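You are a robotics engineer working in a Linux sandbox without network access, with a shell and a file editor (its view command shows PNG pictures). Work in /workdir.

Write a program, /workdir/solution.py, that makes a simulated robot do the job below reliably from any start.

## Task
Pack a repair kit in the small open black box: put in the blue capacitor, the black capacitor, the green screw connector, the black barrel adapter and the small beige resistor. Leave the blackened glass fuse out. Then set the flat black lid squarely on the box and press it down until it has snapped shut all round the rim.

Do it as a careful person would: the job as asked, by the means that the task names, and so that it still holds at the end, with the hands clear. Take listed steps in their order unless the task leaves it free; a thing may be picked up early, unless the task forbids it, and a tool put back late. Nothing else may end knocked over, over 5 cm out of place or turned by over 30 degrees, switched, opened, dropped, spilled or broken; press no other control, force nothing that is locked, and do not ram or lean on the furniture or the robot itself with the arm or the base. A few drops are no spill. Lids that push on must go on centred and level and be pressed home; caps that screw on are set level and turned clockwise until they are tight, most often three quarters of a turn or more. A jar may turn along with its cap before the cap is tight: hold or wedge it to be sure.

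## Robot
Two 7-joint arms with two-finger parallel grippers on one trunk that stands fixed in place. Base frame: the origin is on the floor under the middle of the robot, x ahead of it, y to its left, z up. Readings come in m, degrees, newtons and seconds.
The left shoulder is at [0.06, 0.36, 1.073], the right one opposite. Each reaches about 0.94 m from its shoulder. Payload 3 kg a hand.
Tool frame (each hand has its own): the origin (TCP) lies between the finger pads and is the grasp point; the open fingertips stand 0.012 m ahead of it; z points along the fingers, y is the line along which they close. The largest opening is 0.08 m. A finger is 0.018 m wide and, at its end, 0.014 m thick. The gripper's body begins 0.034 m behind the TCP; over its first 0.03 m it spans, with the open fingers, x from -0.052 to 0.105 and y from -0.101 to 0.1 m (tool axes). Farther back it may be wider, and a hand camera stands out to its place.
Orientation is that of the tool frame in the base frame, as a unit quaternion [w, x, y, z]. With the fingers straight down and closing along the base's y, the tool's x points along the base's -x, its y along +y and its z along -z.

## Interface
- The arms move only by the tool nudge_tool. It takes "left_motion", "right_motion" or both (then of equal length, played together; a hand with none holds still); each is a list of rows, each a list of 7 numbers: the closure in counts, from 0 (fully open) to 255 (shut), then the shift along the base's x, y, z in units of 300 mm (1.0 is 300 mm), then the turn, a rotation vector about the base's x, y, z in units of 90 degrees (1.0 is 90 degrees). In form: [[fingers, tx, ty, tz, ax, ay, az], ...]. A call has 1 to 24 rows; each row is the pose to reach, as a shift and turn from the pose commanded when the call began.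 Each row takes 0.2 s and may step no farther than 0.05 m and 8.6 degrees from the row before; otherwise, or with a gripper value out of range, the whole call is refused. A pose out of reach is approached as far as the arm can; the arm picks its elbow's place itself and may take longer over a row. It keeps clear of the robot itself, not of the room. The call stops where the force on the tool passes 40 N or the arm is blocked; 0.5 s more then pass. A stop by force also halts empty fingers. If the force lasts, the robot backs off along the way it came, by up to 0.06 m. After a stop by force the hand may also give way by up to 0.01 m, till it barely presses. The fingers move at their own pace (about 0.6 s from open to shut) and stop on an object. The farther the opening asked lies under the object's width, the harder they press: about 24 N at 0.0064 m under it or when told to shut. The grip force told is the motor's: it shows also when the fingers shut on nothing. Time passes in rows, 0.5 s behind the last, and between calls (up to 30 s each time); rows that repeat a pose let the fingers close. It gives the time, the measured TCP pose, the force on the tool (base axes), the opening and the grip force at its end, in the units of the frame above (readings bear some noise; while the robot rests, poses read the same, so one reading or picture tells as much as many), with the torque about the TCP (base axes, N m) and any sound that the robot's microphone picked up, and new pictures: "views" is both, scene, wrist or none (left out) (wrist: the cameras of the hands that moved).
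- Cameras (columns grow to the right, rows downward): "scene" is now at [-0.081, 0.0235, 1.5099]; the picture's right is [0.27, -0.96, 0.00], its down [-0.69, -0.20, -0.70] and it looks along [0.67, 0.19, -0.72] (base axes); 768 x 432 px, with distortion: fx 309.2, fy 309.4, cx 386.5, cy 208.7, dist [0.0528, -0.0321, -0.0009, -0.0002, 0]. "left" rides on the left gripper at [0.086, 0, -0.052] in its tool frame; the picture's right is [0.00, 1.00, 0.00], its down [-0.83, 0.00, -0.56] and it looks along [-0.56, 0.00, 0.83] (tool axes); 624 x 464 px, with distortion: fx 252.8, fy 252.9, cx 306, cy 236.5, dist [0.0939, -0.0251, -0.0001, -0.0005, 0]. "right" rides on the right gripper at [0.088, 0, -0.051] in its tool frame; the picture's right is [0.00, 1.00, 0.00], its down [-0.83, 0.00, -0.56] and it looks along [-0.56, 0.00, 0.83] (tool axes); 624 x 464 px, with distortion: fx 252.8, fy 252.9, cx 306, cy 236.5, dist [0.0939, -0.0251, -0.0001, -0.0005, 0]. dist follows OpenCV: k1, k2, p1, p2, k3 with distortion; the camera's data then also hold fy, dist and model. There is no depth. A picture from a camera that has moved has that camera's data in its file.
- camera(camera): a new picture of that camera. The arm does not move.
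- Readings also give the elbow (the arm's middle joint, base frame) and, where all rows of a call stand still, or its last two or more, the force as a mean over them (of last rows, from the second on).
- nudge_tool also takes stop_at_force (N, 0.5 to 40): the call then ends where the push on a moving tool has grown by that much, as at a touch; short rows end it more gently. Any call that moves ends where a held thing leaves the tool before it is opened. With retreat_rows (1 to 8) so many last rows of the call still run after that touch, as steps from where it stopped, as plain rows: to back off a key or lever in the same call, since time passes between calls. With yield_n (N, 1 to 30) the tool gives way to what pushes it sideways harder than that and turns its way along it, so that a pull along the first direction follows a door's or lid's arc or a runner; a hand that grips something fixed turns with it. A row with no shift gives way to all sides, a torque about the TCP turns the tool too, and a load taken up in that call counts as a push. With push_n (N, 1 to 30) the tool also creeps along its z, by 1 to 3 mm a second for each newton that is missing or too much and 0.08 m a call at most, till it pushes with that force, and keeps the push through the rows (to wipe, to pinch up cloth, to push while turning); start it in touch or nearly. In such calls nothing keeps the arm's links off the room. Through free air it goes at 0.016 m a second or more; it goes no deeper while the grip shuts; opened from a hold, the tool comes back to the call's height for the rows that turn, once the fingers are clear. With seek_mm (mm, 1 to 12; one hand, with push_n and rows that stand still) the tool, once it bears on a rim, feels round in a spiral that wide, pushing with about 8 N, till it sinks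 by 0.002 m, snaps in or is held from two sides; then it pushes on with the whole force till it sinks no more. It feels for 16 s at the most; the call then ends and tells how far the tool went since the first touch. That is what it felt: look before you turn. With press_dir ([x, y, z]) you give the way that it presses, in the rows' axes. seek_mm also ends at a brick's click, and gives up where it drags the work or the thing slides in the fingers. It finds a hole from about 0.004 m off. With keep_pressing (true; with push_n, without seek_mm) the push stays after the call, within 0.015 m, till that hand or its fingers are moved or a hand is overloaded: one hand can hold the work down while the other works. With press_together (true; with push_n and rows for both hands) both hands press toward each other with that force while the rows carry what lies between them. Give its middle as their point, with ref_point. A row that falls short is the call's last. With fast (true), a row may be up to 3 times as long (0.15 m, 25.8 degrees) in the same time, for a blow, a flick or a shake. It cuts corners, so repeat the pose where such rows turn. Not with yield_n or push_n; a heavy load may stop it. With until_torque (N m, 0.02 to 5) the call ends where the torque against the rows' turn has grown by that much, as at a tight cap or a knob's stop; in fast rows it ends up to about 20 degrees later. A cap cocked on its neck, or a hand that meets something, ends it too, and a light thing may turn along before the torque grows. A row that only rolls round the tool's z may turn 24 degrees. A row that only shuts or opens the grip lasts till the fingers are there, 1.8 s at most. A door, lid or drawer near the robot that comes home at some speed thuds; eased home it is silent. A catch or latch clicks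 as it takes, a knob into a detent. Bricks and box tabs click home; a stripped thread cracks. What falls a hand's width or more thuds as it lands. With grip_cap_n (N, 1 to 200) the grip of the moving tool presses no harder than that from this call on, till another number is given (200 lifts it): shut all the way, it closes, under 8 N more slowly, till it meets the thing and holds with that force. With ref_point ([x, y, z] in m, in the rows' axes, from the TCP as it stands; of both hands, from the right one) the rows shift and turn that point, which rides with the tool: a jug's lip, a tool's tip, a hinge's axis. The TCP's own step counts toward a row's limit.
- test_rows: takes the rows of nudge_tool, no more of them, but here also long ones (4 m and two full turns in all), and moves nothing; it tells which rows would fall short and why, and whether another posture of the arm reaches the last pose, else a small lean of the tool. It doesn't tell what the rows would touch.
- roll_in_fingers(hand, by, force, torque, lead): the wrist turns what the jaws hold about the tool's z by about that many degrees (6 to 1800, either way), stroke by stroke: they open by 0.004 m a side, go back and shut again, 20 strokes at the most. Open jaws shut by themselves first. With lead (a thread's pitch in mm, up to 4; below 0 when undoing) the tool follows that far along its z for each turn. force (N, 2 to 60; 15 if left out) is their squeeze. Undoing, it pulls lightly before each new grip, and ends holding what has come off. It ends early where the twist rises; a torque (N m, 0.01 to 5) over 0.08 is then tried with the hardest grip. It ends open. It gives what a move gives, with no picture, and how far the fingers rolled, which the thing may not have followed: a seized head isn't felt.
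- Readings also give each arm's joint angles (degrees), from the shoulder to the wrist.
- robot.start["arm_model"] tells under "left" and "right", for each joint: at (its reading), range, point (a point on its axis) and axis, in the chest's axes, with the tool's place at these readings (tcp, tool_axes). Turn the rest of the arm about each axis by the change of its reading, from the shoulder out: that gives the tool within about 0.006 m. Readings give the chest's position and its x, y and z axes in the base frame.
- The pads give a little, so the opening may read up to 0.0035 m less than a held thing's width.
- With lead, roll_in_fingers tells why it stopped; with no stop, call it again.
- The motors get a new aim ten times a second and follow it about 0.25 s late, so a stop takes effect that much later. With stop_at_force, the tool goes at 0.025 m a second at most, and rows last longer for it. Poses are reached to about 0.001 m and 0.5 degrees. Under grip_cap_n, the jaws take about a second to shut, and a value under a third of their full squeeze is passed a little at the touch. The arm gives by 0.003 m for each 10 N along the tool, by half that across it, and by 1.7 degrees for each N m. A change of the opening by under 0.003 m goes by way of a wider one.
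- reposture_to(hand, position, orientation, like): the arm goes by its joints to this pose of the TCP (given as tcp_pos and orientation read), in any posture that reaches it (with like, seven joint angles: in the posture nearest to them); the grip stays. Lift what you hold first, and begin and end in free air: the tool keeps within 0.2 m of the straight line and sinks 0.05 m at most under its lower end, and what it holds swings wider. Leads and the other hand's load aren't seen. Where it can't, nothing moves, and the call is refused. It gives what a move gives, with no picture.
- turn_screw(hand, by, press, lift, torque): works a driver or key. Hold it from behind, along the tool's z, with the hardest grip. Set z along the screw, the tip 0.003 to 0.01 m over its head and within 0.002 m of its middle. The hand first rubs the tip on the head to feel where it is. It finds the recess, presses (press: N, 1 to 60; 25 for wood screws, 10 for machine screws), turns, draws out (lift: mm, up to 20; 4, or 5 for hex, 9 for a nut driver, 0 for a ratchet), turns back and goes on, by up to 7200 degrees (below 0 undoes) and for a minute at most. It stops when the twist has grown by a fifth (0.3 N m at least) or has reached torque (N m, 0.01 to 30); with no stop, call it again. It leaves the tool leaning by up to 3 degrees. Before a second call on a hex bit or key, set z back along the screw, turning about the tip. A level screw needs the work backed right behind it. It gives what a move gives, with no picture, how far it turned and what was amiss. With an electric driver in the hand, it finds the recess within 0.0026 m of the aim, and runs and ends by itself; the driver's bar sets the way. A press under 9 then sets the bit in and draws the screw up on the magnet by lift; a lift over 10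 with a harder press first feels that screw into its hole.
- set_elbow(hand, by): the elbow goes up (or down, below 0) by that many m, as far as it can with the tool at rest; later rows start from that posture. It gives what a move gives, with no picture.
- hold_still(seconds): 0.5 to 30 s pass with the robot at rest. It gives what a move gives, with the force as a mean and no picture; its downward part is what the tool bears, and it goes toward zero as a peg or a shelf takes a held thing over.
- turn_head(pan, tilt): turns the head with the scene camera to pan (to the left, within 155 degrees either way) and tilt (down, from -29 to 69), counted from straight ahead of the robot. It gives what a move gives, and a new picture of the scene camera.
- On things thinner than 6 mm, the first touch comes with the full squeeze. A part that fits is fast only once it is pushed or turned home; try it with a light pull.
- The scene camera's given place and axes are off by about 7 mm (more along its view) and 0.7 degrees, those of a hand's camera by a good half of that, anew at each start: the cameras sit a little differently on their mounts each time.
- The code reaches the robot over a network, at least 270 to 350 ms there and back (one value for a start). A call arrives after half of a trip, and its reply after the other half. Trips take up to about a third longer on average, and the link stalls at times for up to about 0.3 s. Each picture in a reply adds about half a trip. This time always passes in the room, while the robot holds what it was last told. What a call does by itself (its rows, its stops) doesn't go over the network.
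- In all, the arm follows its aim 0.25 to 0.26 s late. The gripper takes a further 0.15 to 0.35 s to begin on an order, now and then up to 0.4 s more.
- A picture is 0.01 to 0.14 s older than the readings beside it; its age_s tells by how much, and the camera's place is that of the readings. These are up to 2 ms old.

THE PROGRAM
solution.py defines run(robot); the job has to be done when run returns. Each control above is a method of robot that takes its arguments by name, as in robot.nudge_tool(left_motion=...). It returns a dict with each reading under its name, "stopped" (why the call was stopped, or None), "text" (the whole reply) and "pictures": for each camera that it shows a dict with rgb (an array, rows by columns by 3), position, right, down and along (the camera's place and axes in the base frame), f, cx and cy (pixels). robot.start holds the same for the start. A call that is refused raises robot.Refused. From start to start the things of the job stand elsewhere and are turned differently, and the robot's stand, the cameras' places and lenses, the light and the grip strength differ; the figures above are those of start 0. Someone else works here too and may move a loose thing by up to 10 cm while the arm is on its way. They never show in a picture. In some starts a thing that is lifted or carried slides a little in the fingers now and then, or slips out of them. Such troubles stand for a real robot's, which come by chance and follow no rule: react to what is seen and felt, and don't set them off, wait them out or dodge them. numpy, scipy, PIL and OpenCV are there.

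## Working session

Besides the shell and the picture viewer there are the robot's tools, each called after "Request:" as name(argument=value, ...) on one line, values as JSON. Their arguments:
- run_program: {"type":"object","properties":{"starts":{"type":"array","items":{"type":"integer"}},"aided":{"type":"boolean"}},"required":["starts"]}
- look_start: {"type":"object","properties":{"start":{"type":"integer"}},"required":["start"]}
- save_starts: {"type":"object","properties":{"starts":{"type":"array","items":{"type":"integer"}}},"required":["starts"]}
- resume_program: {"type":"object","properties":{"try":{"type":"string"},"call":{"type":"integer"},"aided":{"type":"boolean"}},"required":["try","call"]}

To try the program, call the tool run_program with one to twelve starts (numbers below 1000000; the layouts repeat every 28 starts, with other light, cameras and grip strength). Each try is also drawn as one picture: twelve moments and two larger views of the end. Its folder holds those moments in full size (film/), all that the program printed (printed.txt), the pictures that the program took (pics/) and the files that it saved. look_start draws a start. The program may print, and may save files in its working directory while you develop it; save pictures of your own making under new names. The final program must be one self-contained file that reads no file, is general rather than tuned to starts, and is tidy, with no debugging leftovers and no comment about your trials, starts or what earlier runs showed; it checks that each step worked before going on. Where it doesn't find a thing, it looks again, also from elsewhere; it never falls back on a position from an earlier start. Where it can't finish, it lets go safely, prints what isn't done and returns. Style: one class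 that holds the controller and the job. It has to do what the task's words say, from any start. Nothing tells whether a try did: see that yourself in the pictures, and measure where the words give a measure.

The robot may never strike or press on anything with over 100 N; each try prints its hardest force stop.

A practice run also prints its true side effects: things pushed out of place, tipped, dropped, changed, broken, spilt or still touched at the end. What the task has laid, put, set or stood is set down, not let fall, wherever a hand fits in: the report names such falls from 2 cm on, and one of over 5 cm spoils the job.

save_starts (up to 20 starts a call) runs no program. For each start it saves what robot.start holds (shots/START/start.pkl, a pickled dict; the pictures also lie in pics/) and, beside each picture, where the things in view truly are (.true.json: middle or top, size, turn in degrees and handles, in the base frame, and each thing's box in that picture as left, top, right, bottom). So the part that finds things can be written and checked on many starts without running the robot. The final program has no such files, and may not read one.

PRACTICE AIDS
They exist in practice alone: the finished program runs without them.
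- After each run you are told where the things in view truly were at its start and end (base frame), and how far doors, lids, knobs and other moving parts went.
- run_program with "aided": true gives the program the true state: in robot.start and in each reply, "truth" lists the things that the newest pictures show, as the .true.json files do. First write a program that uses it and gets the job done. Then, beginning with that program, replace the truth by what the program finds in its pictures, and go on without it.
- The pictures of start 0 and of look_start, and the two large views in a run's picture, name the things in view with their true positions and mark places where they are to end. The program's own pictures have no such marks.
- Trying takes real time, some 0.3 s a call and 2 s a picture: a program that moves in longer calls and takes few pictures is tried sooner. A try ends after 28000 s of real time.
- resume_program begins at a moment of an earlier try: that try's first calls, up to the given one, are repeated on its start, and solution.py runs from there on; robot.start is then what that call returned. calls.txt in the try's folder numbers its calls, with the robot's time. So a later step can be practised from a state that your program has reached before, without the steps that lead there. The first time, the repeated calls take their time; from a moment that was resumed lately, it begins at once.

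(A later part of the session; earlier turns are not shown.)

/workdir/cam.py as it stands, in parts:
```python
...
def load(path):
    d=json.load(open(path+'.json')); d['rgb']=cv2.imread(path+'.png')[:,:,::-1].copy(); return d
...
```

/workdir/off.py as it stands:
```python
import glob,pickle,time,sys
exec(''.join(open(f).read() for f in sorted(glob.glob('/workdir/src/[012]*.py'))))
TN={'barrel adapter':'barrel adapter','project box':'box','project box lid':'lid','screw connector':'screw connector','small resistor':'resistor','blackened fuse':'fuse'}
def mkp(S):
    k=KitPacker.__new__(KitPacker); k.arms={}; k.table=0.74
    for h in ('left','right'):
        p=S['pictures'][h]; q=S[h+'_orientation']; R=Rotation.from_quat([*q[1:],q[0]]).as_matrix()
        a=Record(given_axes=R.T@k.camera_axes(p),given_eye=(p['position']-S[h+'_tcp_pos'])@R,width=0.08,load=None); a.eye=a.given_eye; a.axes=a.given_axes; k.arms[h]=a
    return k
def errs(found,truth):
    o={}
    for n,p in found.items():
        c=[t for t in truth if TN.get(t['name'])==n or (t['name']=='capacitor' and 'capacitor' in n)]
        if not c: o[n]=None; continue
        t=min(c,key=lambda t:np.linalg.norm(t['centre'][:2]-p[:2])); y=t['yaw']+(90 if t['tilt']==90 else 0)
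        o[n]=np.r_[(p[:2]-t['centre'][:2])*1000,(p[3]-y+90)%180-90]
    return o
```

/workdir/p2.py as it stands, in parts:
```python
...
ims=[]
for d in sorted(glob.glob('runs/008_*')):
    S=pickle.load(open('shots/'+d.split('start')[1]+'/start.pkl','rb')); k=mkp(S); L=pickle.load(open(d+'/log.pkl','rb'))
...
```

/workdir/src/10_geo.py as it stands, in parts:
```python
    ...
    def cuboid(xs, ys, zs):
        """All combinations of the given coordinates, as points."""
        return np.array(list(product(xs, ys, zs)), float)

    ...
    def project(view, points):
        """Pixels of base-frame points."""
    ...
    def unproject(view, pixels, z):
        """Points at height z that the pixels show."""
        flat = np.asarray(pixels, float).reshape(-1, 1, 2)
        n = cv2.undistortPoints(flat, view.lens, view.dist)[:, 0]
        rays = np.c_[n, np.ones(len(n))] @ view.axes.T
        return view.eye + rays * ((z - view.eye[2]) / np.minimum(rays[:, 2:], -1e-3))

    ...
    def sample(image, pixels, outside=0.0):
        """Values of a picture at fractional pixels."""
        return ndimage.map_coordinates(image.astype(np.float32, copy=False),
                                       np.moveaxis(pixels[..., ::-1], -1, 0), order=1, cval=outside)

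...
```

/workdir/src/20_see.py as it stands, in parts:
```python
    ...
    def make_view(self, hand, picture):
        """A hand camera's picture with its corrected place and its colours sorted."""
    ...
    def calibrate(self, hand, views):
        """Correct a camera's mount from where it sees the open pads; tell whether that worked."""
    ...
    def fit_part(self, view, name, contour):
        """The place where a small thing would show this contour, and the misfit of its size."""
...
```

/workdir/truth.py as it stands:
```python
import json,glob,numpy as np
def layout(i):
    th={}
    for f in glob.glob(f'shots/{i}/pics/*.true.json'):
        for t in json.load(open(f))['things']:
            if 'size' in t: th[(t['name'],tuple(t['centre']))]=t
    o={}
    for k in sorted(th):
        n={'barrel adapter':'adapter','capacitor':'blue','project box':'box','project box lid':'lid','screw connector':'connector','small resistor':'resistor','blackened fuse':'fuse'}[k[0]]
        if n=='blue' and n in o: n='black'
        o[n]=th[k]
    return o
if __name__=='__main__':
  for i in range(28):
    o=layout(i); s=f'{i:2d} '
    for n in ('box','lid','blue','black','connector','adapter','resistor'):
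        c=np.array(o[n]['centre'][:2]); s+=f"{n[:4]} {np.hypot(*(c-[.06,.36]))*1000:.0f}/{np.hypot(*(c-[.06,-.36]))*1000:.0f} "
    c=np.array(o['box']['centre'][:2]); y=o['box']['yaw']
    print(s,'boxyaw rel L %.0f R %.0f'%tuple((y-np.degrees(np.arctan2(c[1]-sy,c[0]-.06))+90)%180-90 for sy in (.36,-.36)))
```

```bash
cd /workdir && timeout 100 python3 truth.py && timeout 100 python3 -c "
from truth import *
for i in range(28):
    o=layout(i); print(i,' '.join('%s %.0f,%.0f,%.0f'%(n[:4],o[n]['centre'][0]*1000,o[n]['centre'][1]*1000,o[n]['yaw']) for n in ('box','lid','blue','black','connector','adapter','resistor','fuse') if n in o))
"
```

```text
 0 box 846/882 lid 841/731 blue 663/842 blac 750/913 conn 636/695 adap 720/681 resi 675/722  boxyaw rel L 24 R -25
 1 box 849/926 lid 870/716 blue 678/810 blac 763/884 conn 501/782 adap 749/659 resi 620/740  boxyaw rel L -64 R 69
 2 box 799/769 lid 870/716 blue 678/810 blac 763/884 conn 680/862 adap 749/659 resi 632/720  boxyaw rel L 21 R -33
 3 box 633/697 lid 901/704 blue 696/781 blac 779/857 conn 646/851 adap 780/640 resi 779/922  boxyaw rel L 7 R -58
 4 box 645/599 lid 841/731 blue 663/842 blac 750/913 conn 748/947 adap 720/681 resi 603/818  boxyaw rel L 43 R -27
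 5 box 623/879 lid 841/731 blue 663/842 blac 750/913 conn 544/650 adap 720/681 resi 821/983  boxyaw rel L -1 R -56
 6 box 715/615 lid 910/764 blue 725/850 blac 811/925 conn 862/827 adap 789/705 resi 527/838  boxyaw rel L -2 R -67
 7 box 822/831 lid 841/731 blue 663/842 blac 750/913 conn 755/725 adap 720/681 resi 867/1060  boxyaw rel L -90 R 38
 8 box 643/627 lid 870/716 blue 678/810 blac 763/884 conn 620/745 adap 749/659 resi 685/939  boxyaw rel L -33 R 78
 9 box 741/821 lid 841/731 blue 663/842 blac 750/913 conn 652/926 adap 720/681 resi 598/687  boxyaw rel L 59 R 4
10 box 862/890 lid 910/764 blue 725/850 blac 811/925 conn 759/964 adap 789/705 resi 647/852  boxyaw rel L -51 R 81
11 box 816/832 lid 870/716 blue 678/810 blac 763/884 conn 489/750 adap 749/659 resi 671/851  boxyaw rel L -16 R -68
12 box 845/823 lid 901/704 blue 696/781 blac 779/857 conn 566/800 adap 780/640 resi 735/912  boxyaw rel L 35 R -16
13 box 775/780 lid 901/704 blue 696/781 blac 779/857 conn 850/938 adap 780/640 resi 553/786  boxyaw rel L 50 R -5
14 box 615/647 lid 870/716 blue 678/810 blac 763/884 conn 791/814 adap 749/659 resi 503/736  boxyaw rel L -39 R 71
15 box 756/809 lid 870/716 blue 678/810 blac 763/884 conn 548/825 adap 749/659 resi 481/858  boxyaw rel L -61 R 64
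16 box 806/746 lid 870/716 blue 678/810 blac 763/884 conn 546/804 adap 749/659 resi 665/894  boxyaw rel L 82 R 27
17 box 654/649 lid 882/778 blue 711/881 blac 799/953 conn 755/652 adap 762/725 resi 632/817  boxyaw rel L 25 R -42
18 box 781/811 lid 870/716 blue 678/810 blac 763/884 conn 758/705 adap 749/659 resi 750/948  boxyaw rel L 12 R -42
19 box 713/762 lid 870/716 blue 678/810 blac 763/884 conn 817/891 adap 749/659 resi 687/943  boxyaw rel L 24 R -35
20 box 649/678 lid 940/753 blue 742/822 blac 826/900 conn 761/716 adap 819/687 resi 601/822  boxyaw rel L -8 R -74
21 box 745/836 lid 841/731 blue 663/842 blac 750/913 conn 804/763 adap 720/681 resi 500/829  boxyaw rel L -36 R -89
22 box 905/961 lid 870/716 blue 678/810 blac 763/884 conn 700/620 adap 749/659 resi 780/945  boxyaw rel L -3 R -49
23 box 729/771 lid 882/778 blue 711/881 blac 799/953 conn 625/908 adap 762/725 resi 721/919  boxyaw rel L 25 R -33
24 box 692/634 lid 882/778 blue 711/881 blac 799/953 conn 542/824 adap 762/725 resi 897/1078  boxyaw rel L 72 R 6
25 box 719/718 lid 901/704 blue 696/781 blac 779/857 conn 684/840 adap 780/640 resi 872/1028  boxyaw rel L -17 R -77
26 box 684/849 lid 940/753 blue 742/822 blac 826/900 conn 832/866 adap 819/687 resi 779/797  boxyaw rel L 46 R -9
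27 box 862/928 lid 841/731 blue 663/842 blac 750/913 conn 873/821 adap 720/681 resi 655/949  boxyaw rel L -79 R 54
0 box 844,43,-178 lid 750,-120,0 blue 700,187,0 blac 790,188,0 conn 618,54,4 adap 660,-38,0 resi 657,46,-44
1 box 867,95,-82 lid 750,-170,0 blue 700,137,0 blac 790,138,0 conn 549,250,162 adap 660,-88,0 resi 629,113,150 fuse 880,-80,0
2 box 756,-32,172 lid 750,-170,0 blue 700,137,0 blac 790,138,0 conn 720,195,133 adap 660,-88,0 resi 628,82,98 fuse 880,-80,0
3 box 617,59,-21 lid 750,-220,0 blue 700,87,0 blac 790,88,0 conn 689,213,52 adap 660,-138,0 resi 815,169,-100 fuse 880,-130,0
4 box 566,-40,-175 lid 750,-120,0 blue 700,187,0 blac 790,188,0 conn 797,234,89 adap 660,-38,0 resi 645,212,79 fuse 880,-30,0
5 box 676,267,170 lid 750,-120,0 blue 700,187,0 blac 790,188,0 conn 531,88,79 adap 660,-38,0 resi 866,203,119
6 box 614,-92,-41 lid 800,-170,0 blue 750,137,0 blac 840,138,0 conn 823,-41,2 adap 710,-88,0 resi 583,295,-39
7 box 804,11,-115 lid 750,-120,0 blue 700,187,0 blac 790,188,0 conn 706,-30,-178 adap 660,-38,0 resi 921,259,166 fuse 880,-30,0
8 box 583,-14,111 lid 750,-170,0 blue 700,137,0 blac 790,138,0 conn 631,119,49 adap 660,-88,0 resi 741,286,13 fuse 880,-80,0
9 box 749,87,-143 lid 750,-120,0 blue 700,187,0 blac 790,188,0 conn 709,300,90 adap 660,-38,0 resi 588,80,-39
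10 box 858,35,107 lid 800,-170,0 blue 750,137,0 blac 840,138,0 conn 810,245,-39 adap 710,-88,0 resi 690,213,-116
11 box 801,18,-41 lid 750,-170,0 blue 700,137,0 blac 790,138,0 conn 530,224,-70 adap 660,-88,0 resi 709,190,48
12 box 812,-25,-172 lid 750,-220,0 blue 700,87,0 blac 790,88,0 conn 609,222,-39 adap 660,-138,0 resi 778,202,-71 fuse 880,-130,0
13 box 749,5,-157 lid 750,-220,0 blue 700,87,0 blac 790,88,0 conn 872,109,36 adap 660,-138,0 resi 594,217,57
14 box 578,28,108 lid 750,-170,0 blue 700,137,0 blac 790,138,0 conn 777,25,0 adap 660,-88,0 resi 537,201,0 fuse 880,-80,0
15 box 753,57,95 lid 750,-170,0 blue 700,137,0 blac 790,138,0 conn 600,264,119 adap 660,-88,0 resi 541,350,-66 fuse 880,-80,0
16 box 745,-64,-130 lid 750,-170,0 blue 700,137,0 blac 790,138,0 conn 593,242,-117 adap 660,-88,0 resi 716,248,135
17 box 603,-5,171 lid 800,-120,0 blue 750,187,0 blac 840,188,0 conn 658,-101,177 adap 710,-38,0 resi 668,186,163 fuse 930,-30,0
18 box 769,33,-13 lid 750,-170,0 blue 700,137,0 blac 790,138,0 conn 695,-54,-19 adap 660,-88,0 resi 799,234,-166 fuse 880,-80,0
19 box 702,50,-2 lid 750,-170,0 blue 700,137,0 blac 790,138,0 conn 830,88,21 adap 660,-88,0 resi 743,290,-172
20 box 617,26,-39 lid 800,-220,0 blue 750,87,0 blac 840,88,0 conn 704,-46,174 adap 710,-138,0 resi 644,218,-8
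21 box 758,100,-56 lid 750,-120,0 blue 700,187,0 blac 790,188,0 conn 755,-45,-76 adap 660,-38,0 resi 557,304,-131
22 box 918,72,-22 lid 750,-170,0 blue 700,137,0 blac 790,138,0 conn 610,-73,-88 adap 660,-88,0 resi 823,198,-21
23 box 717,43,179 lid 800,-120,0 blue 750,187,0 blac 840,188,0 conn 682,301,-105 adap 710,-38,0 resi 768,226,178 fuse 930,-30,0
24 box 615,-53,-145 lid 800,-120,0 blue 750,187,0 blac 840,188,0 conn 594,267,-63 adap 710,-38,0 resi 950,249,130 fuse 930,-30,0
25 box 682,-1,-47 lid 750,-220,0 blue 700,87,0 blac 790,88,0 conn 716,165,59 adap 660,-138,0 resi 918,207,15 fuse 880,-130,0
26 box 719,176,-150 lid 800,-220,0 blue 750,87,0 blac 840,88,0 conn 828,40,30 adap 710,-138,0 resi 761,20,-174 fuse 930,-130,0
27 box 876,81,82 lid 750,-120,0 blue 700,187,0 blac 790,188,0 conn 825,-61,49 adap 660,-38,0 resi 714,327,-25
```

```bash
cd /workdir && cat > p3.py <<'EOF'
from off import *
ims=[]
sel=sys.argv[1:]
for d in sel:
    d,h=d.split(':')
    S=pickle.load(open('shots/'+d+'/start.pkl','rb')); k=mkp(S); L=pickle.load(open('runs/008_start'+d+'/log.pkl','rb'))
    h={'l':'left','r':'right'}[h]
    R=[r for r in L if r['hand']==h and r['tag'] in('high','survey')]; k.arms[h].width=R[0]['width']
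    ok=k.calibrate(h,[k.make_view(h,r['pic']) for r in R])
    v=k.make_view(h,R[1]['pic'])
    im=R[1]['pic']['rgb'][...,::-1].copy(); m=np.zeros_like(im); m[v.wood]=(90,120,140)
    for c,col in dict(black=(60,60,60),blue=(255,0,0),green=(0,255,0),beige=(0,255,255)).items(): m[v.masks[c]]=col
    m[v.hidden]=m[v.hidden]//2+np.uint8([40,0,40])
    ims.append(np.hstack([im,m]))
cv2.imwrite('tmp/a.png',np.vstack(ims))
EOF
timeout 200 python3 p3.py 16:l 8:l 1:r
```

```text
(no output)
```

View /workdir/tmp/a.png

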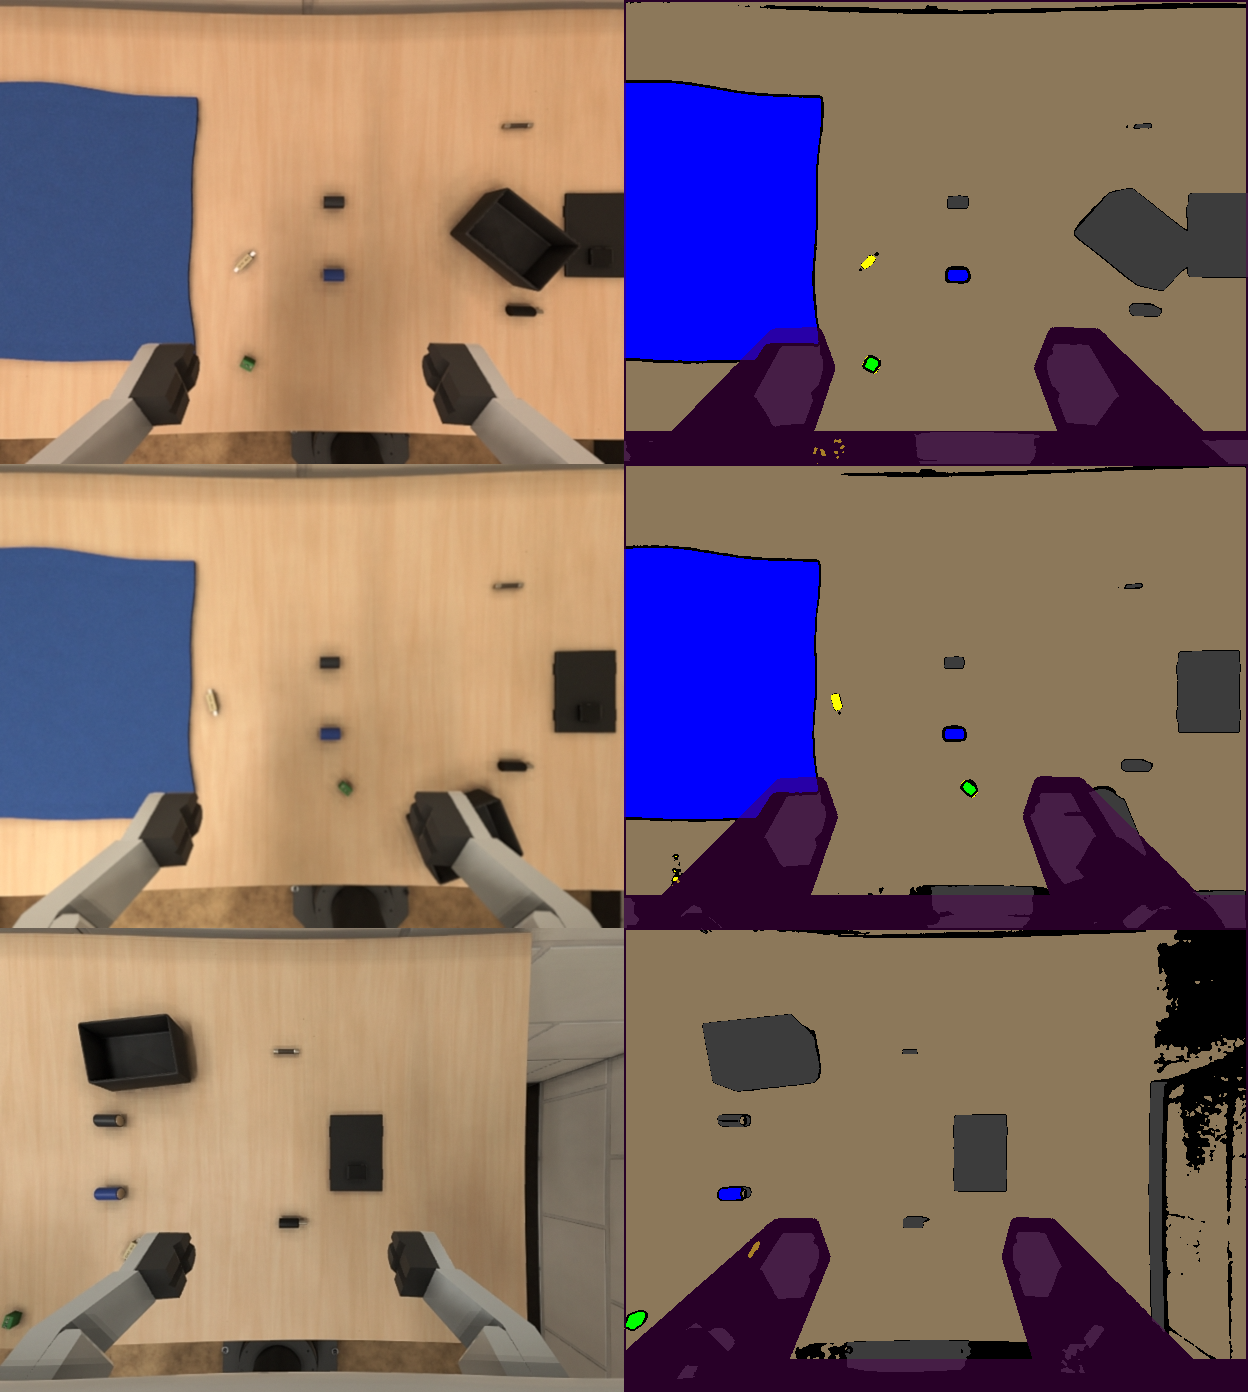

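```bash
cd /workdir && cat > p4.py <<'EOF'
from off import *
for d in sys.argv[1:]:
    d,h=d.split(':')
    S=pickle.load(open('shots/'+d+'/start.pkl','rb')); k=mkp(S); L=pickle.load(open('runs/008_start'+d+'/log.pkl','rb'))
    h={'l':'left','r':'right'}[h]
    R=[r for r in L if r['hand']==h and r['tag'] in('high','survey')]; k.arms[h].width=R[0]['width']
    ok=k.calibrate(h,[k.make_view(h,r['pic']) for r in R])
    view=k.make_view(h,R[1]['pic']); self=k
    rim = ndimage.binary_dilation(view.hidden)
    for colour, mask in view.masks.items():
        names = [name for name, shape in self.SHAPES.items() if shape.colour == colour]
        mask = ndimage.binary_opening(ndimage.binary_closing(mask))
        contours, _ = cv2.findContours(mask.astype(np.uint8), cv2.RETR_EXTERNAL, cv2.CHAIN_APPROX_NONE)
        for contour in (c[:, 0] for c in contours if 12 < len(c) < 200):
            around = contour + 1.5 * (contour - contour.mean(0))
            if rim[contour[:, 1], contour[:, 0]].any(): continue
            r=cv2.minAreaRect(k.unproject(view,contour,0.747)[:,:2].astype(np.float32)*1000)
            print(d,colour,np.round(r[0]),np.round(r[1],1),round(self.sample(view.wood, around).mean(),2),[round(self.fit_part(view, name, contour)[1]*1000,1) for name in names])
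EOF
timeout 200 python3 p4.py 16:l 8:l 1:r
```

```text
16 blue [700. 136.] [12.4 23.7] 1.0 [np.float64(5.2)]
16 green [593. 241.] [13.6 12.5] 1.0 [np.float64(5.6)]
16 beige [716. 247.] [ 8.8 18.2] 1.0 [np.float64(5.3)]
16 black [662. -85.] [13.  34.5] 1.0 [np.float64(3.8), np.float64(0.8), np.float64(9.1)]
16 black [792. 136.] [13.7 23.7] 1.0 [np.float64(3.7), np.float64(1.2), np.float64(6.5)]
16 black [880. -81.] [16.8  3.5] 1.0 [np.float64(17.9), np.float64(14.7), np.float64(5.9)]
8 blue [702. 136.] [23.  11.5] 1.0 [np.float64(5.3)]
8 green [634. 118.] [15.  10.7] 1.0 [np.float64(4.5)]
8 beige [744. 285.] [20.4 10.2] 1.0 [np.float64(4.5)]
8 black [664. -85.] [12.2 32.4] 1.0 [np.float64(4.2), np.float64(1.0), np.float64(8.5)]
8 black [793. 136.] [24.2 12.7] 1.0 [np.float64(4.6), np.float64(2.0), np.float64(5.7)]
8 black [882. -81.] [17.2  3.6] 0.89 [np.float64(18.0), np.float64(14.8), np.float64(5.9)]
1 blue [700. 142.] [24.4 13.6] 1.0 [np.float64(7.8)]
1 black [662. -85.] [28.4 12.8] 1.0 [np.float64(3.1), np.float64(1.9), np.float64(8.0)]
1 black [702. 121.] [10.   4.2] 0.7 [np.float64(20.3), np.float64(17.3), np.float64(9.4)]
1 black [792. 120.] [8.7 3.2] 0.58 [np.float64(21.7), np.float64(18.7), np.float64(10.8)]
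1 black [790. 142.] [13.6 26.5] 0.99 [np.float64(6.3), np.float64(3.3), np.float64(6.6)]
1 black [880. -80.] [ 3.7 16.5] 1.0 [np.float64(14.7), np.float64(11.8), np.float64(4.2)]
```

```bash
cd /workdir && cat > p5.py <<'EOF'
from off import *
seen=set()
for d in sorted(glob.glob('runs/008_*')):
    S=pickle.load(open('shots/'+d.split('start')[1]+'/start.pkl','rb')); k=mkp(S); L=pickle.load(open(d+'/log.pkl','rb'))
    print(d,[ (t['name'][:8],np.round(np.array(t['size'])*1000,1).tolist(),t['centre'][2]) for t in L[1]['truth'] if 'size' in t and t['name'] not in('project box','project box lid')][:6])
# rectified closeups
ims=[]
for d in sorted(glob.glob('runs/008_*'))[:6]:
    S=pickle.load(open('shots/'+d.split('start')[1]+'/start.pkl','rb')); k=mkp(S); L=pickle.load(open(d+'/log.pkl','rb'))
    for h in k.arms:
        R=[r for r in L if r['hand']==h and r['tag'] in('high','survey')]; k.arms[h].width=R[0]['width']
        ok=k.calibrate(h,[k.make_view(h,r['pic']) for r in R])
    row=[]
    for tag in ('cap0','cap1','adapter','screw connector','small resistor'):
        r=[r for r in L if r['tag']==tag]
        if not r: row.append(np.zeros((240,240,3),np.uint8)); continue
        r=r[0]; v=k.make_view(r['hand'],r['pic'])
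        c=[t for t in r['truth'] if tag[:3] in t['name'] or (tag=='screw connector' and t['name']==tag)]
        c=[t for t in c if t['name'].startswith(tag[:3]) or tag=='adapter']
        t=min(c,key=lambda t:np.linalg.norm(np.array(t['centre'][:2])-v.eye[:2]))
        s=np.arange(-120,120)*0.00025
        g=k.cuboid(t['centre'][0]-s,t['centre'][1]-s,[t['centre'][2]])
        px=k.project(v,g).reshape(240,240,2).astype(np.float32)
        im=cv2.remap(r['pic']['rgb'][...,::-1],px[...,0],px[...,1],cv2.INTER_CUBIC)
        im[::20,::20]=(0,0,255); im[1::20,::20]=(0,0,255)
        cv2.putText(im,'%.0f %.0f %.0f'%tuple((v.eye-t['centre'])*1000),(2,12),0,0.45,(0,0,0))
        row.append(im)
    ims.append(np.hstack(row))
cv2.imwrite('tmp/a.png',np.vstack(ims))
EOF
timeout 200 python3 p5.py
```

```text
runs/008_start1 [('capacito', [16.0, 16.0, 25.0], 0.748), ('capacito', [16.0, 16.0, 25.0], 0.748), ('screw co', [16.0, 10.0, 11.0], 0.745), ('barrel a', [13.0, 13.0, 36.0], 0.746), ('small re', [34.0, 9.0, 9.0], 0.744), ('blackene', [6.0, 6.0, 32.0], 0.743)]
runs/008_start11 [('capacito', [16.0, 16.0, 25.0], 0.748), ('capacito', [16.0, 16.0, 25.0], 0.748), ('screw co', [16.0, 10.0, 11.0], 0.745), ('barrel a', [13.0, 13.0, 36.0], 0.746), ('small re', [34.0, 9.0, 9.0], 0.744), ('blackene', [6.0, 6.0, 32.0], 0.743)]
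runs/008_start13 [('capacito', [16.0, 16.0, 25.0], 0.748), ('capacito', [16.0, 16.0, 25.0], 0.748), ('screw co', [16.0, 10.0, 11.0], 0.745), ('barrel a', [13.0, 13.0, 36.0], 0.746), ('small re', [34.0, 9.0, 9.0], 0.744), ('blackene', [6.0, 6.0, 32.0], 0.743)]
runs/008_start16 [('capacito', [16.0, 16.0, 25.0], 0.748), ('capacito', [16.0, 16.0, 25.0], 0.748), ('screw co', [16.0, 10.0, 11.0], 0.745), ('barrel a', [13.0, 13.0, 36.0], 0.746), ('small re', [34.0, 9.0, 9.0], 0.744), ('blackene', [6.0, 6.0, 32.0], 0.743)]
runs/008_start24 [('capacito', [16.0, 16.0, 25.0], 0.748), ('capacito', [16.0, 16.0, 25.0], 0.748), ('screw co', [16.0, 10.0, 11.0], 0.745), ('barrel a', [13.0, 13.0, 36.0], 0.746), ('small re', [34.0, 9.0, 9.0], 0.744), ('blackene', [6.0, 6.0, 32.0], 0.743)]
runs/008_start26 [('capacito', [16.0, 16.0, 25.0], 0.748), ('capacito', [16.0, 16.0, 25.0], 0.748), ('screw co', [16.0, 10.0, 11.0], 0.745), ('barrel a', [13.0, 13.0, 36.0], 0.746), ('small re', [34.0, 9.0, 9.0], 0.744), ('blackene', [6.0, 6.0, 32.0], 0.743)]
runs/008_start3 [('capacito', [16.0, 16.0, 25.0], 0.748), ('capacito', [16.0, 16.0, 25.0], 0.748), ('screw co', [16.0, 10.0, 11.0], 0.745), ('barrel a', [13.0, 13.0, 36.0], 0.746), ('small re', [34.0, 9.0, 9.0], 0.744), ('blackene', [6.0, 6.0, 32.0], 0.743)]
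runs/008_start5 [('capacito', [16.0, 16.0, 25.0], 0.748), ('capacito', [16.0, 16.0, 25.0], 0.748), ('screw co', [16.0, 10.0, 11.0], 0.745), ('barrel a', [13.0, 13.0, 36.0], 0.746), ('small re', [34.0, 9.0, 9.0], 0.744), ('blackene', [6.0, 6.0, 32.0], 0.743)]
runs/008_start7 [('capacito', [16.0, 16.0, 25.0], 0.748), ('capacito', [16.0, 16.0, 25.0], 0.748), ('screw co', [16.0, 10.0, 11.0], 0.745), ('barrel a', [13.0, 13.0, 36.0], 0.746), ('small re', [34.0, 9.0, 9.0], 0.744), ('blackene', [6.0, 6.0, 32.0], 0.743)]
runs/008_start8 [('capacito', [16.0, 16.0, 25.0], 0.748), ('capacito', [16.0, 16.0, 25.0], 0.748), ('screw co', [16.0, 10.0, 11.0], 0.745), ('barrel a', [13.0, 13.0, 36.0], 0.746), ('small re', [34.0, 9.0, 9.0], 0.744), ('blackene', [6.0, 6.0, 32.0], 0.743)]
```

View /workdir/tmp/a.png

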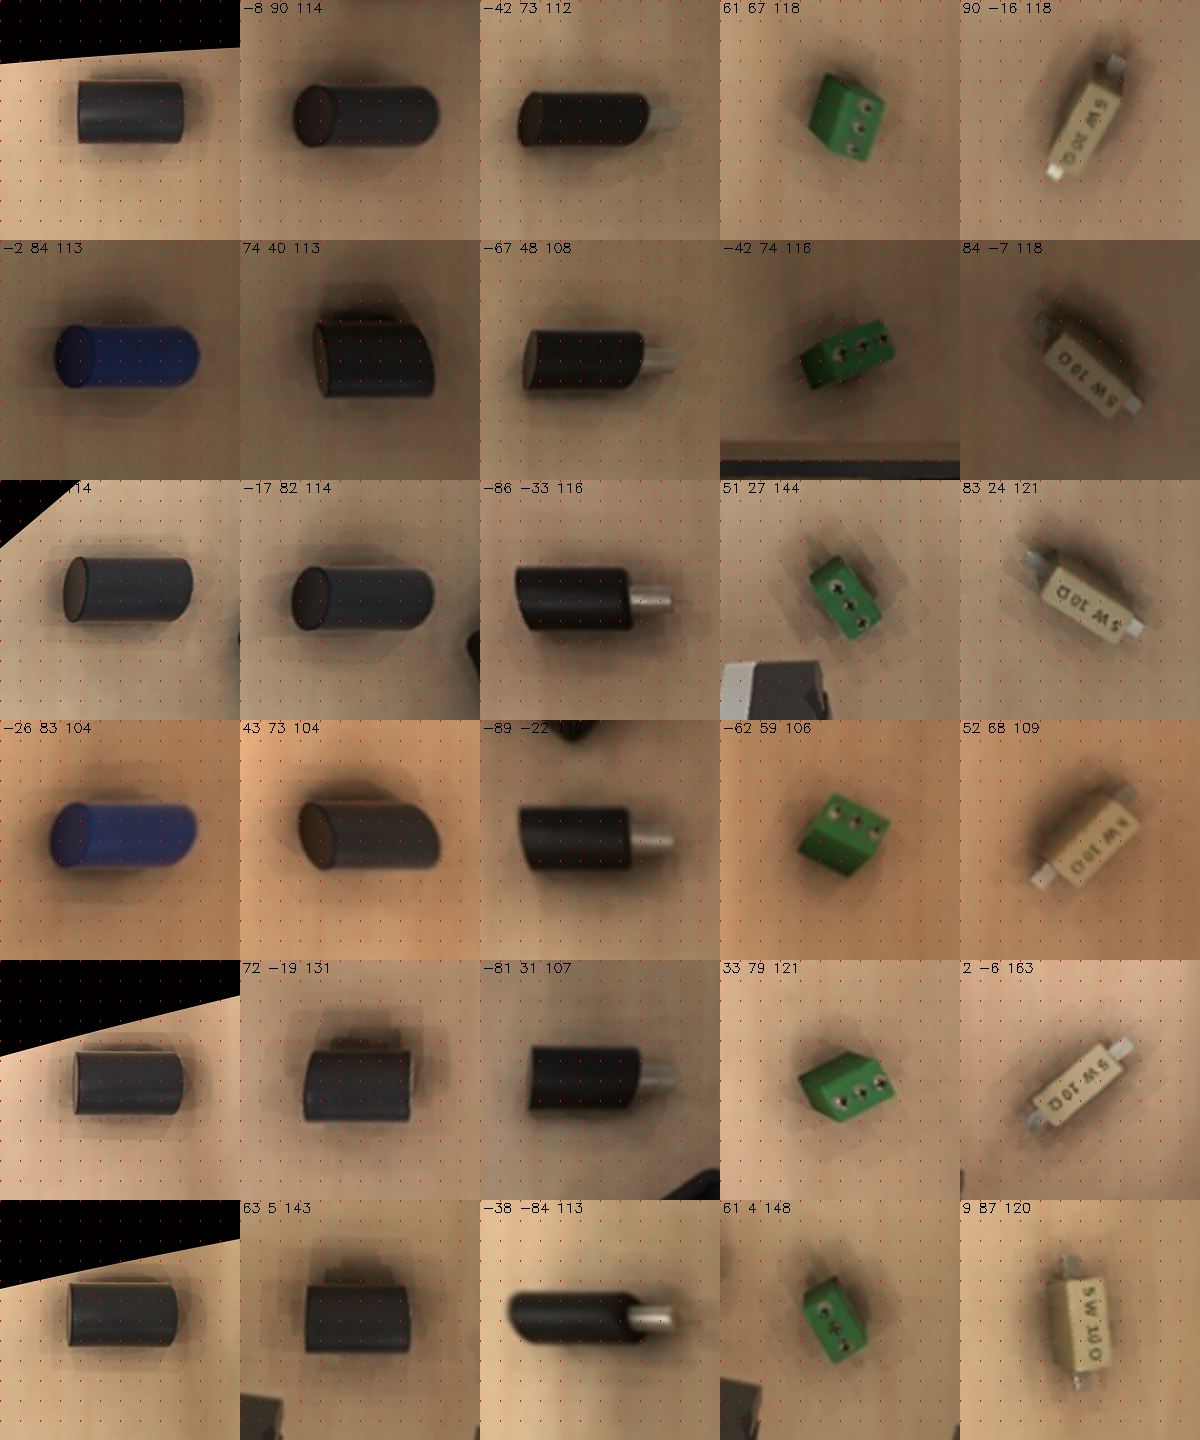

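```bash
cd /workdir && ls runs/014_start4 runs/014_start4/pics | head -20; cat runs/*/printed.txt | grep -o -i -E "(the push|touch|force|blocked|held thing|short|reach)[^']{0,110}" | sed -E 's/[-0-9.]+/N/g' | sort | uniq -c | sort -rn | head -20; grep -h HEARD runs/014*/printed.txt | head -4; head -c 900 runs/014_start4/calls.txt; grep -h -i "test_rows\|fall short" runs/*/printed.txt | head -5
```

```text
runs/014_start4:
calls.txt
film.png
printed.txt
solution.py
     27 touch
     17 force on the tool changed N [N, N, N]
     13 short: row N (row N: the arm is stretched; short by N m and N degrees; no clear posture reaches the last pose
      8 force on the tool changed by as much as was asked; the commanded pose now lies on the row
      6 touch N
      6 force on the tool change N [N, N, N]
      5 reach
      2 short: row N (row N: the arm is stretched; short by N m and N degrees; no clear posture reaches the last pose 
      2 short: row N (row N: the arm is stretched; short by N m and N degrees; no clear posture reaches the last pos
      2 force: [N, N, N]
      2 force: N
      2 force on the tool passed its limit at N N (the readings are from after the stop); the commanded pose is now the me
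      2 force on the tool changed  N [N, N, N]
      1 held thing left the tool; the commanded pose is now the measured one [N, N, N, N, N, N, N] [N, N
      1 force
      1 blocked (forearm  N [N, N, N]
HEARD [] ['heard: snap'] 0.7904 -0.7
HEARD ['push_n'] ['heard: snap'] 0.7896 14.4
HEARD ['stop_at_force'] ['heard: snap'] 0.7893 0.2
HEARD ['push_n'] ['heard: snap'] 0.7894 16.6
1 1.7 s nudge_tool
2 4.2 s nudge_tool
3 6.7 s nudge_tool
4 7.0 s camera
5 11.0 s nudge_tool
6 11.4 s camera
7 12.6 s nudge_tool
8 13.9 s hold_still
9 14.9 s nudge_tool
10 16.3 s hold_still
11 18.1 s nudge_tool
12 19.4 s hold_still
13 20.4 s nudge_tool
14 21.7 s hold_still
15 23.1 s nudge_tool
16 24.3 s nudge_tool
17 24.7 s camera
18 26.4 s nudge_tool
19 27.9 s nudge_tool
20 28.2 s camera
21 29.4 s nudge_tool
22 30.7 s hold_still
23 31.7 s nudge_tool
24 33.0 s hold_still
25 33.4 s camera
26 33.8 s camera
27 37.4 s nudge_tool
28 37.7 s camera
29 38.4 s camera
30 41.1 s nudge_tool
31 43.6 s nudge_tool
32 46.0 s nudge_tool
33 46.4 s camera
34 46.9 s camera
35 48.9 s nudge_tool
36 50.1 s nudge_tool
37 51.2 s nudge_tool
38 51.5 s camera
39 53.4 s nudge_tool
40 54.4 s nudge_tool
41 56.6 s nudge_tool
42 59.0 s nudge_tool
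43 60.3 s nudge_tool
44 60.6 s camera
45 61.1 s camera
0.81 left hand would fall short: row 6 (row 6: the arm is stretched; short by 0.01 m and 6.0 degrees; no clear posture reaches the last pose from here; it does with the tool turned by [-8.0, -29.0, 0.0] degrees about the base axes)
0 0 0.8 left hand would fall short: row 6 (row 6: the arm is stretched; short by 0.01 m and 6.0 degrees; no clear posture reaches the last pose from here; it does with the tool turned by [-8.0, -29.0, 0.0] degrees about the base axes)
0 15 0.8400000000000001 left hand would fall short: row 6 (row 6: the arm is stretched; short by 0.007 m and 3.0 degrees; no clear posture reaches the last pose from here)
0 30 0.8700000000000001 left hand would fall short: row 6 (row 6: the arm is stretched; short by 0.005 m and 2.0 degrees; no clear posture reaches the last pose from here)
0 45 0.8900000000000001 left hand would fall short: row 6 (row 6: the arm is stretched; short by 0.011 m and 5.0 degrees; no clear posture reaches the last pose from here)ls: cannot access 'runs/014_start4/pics': No such file or directory
```

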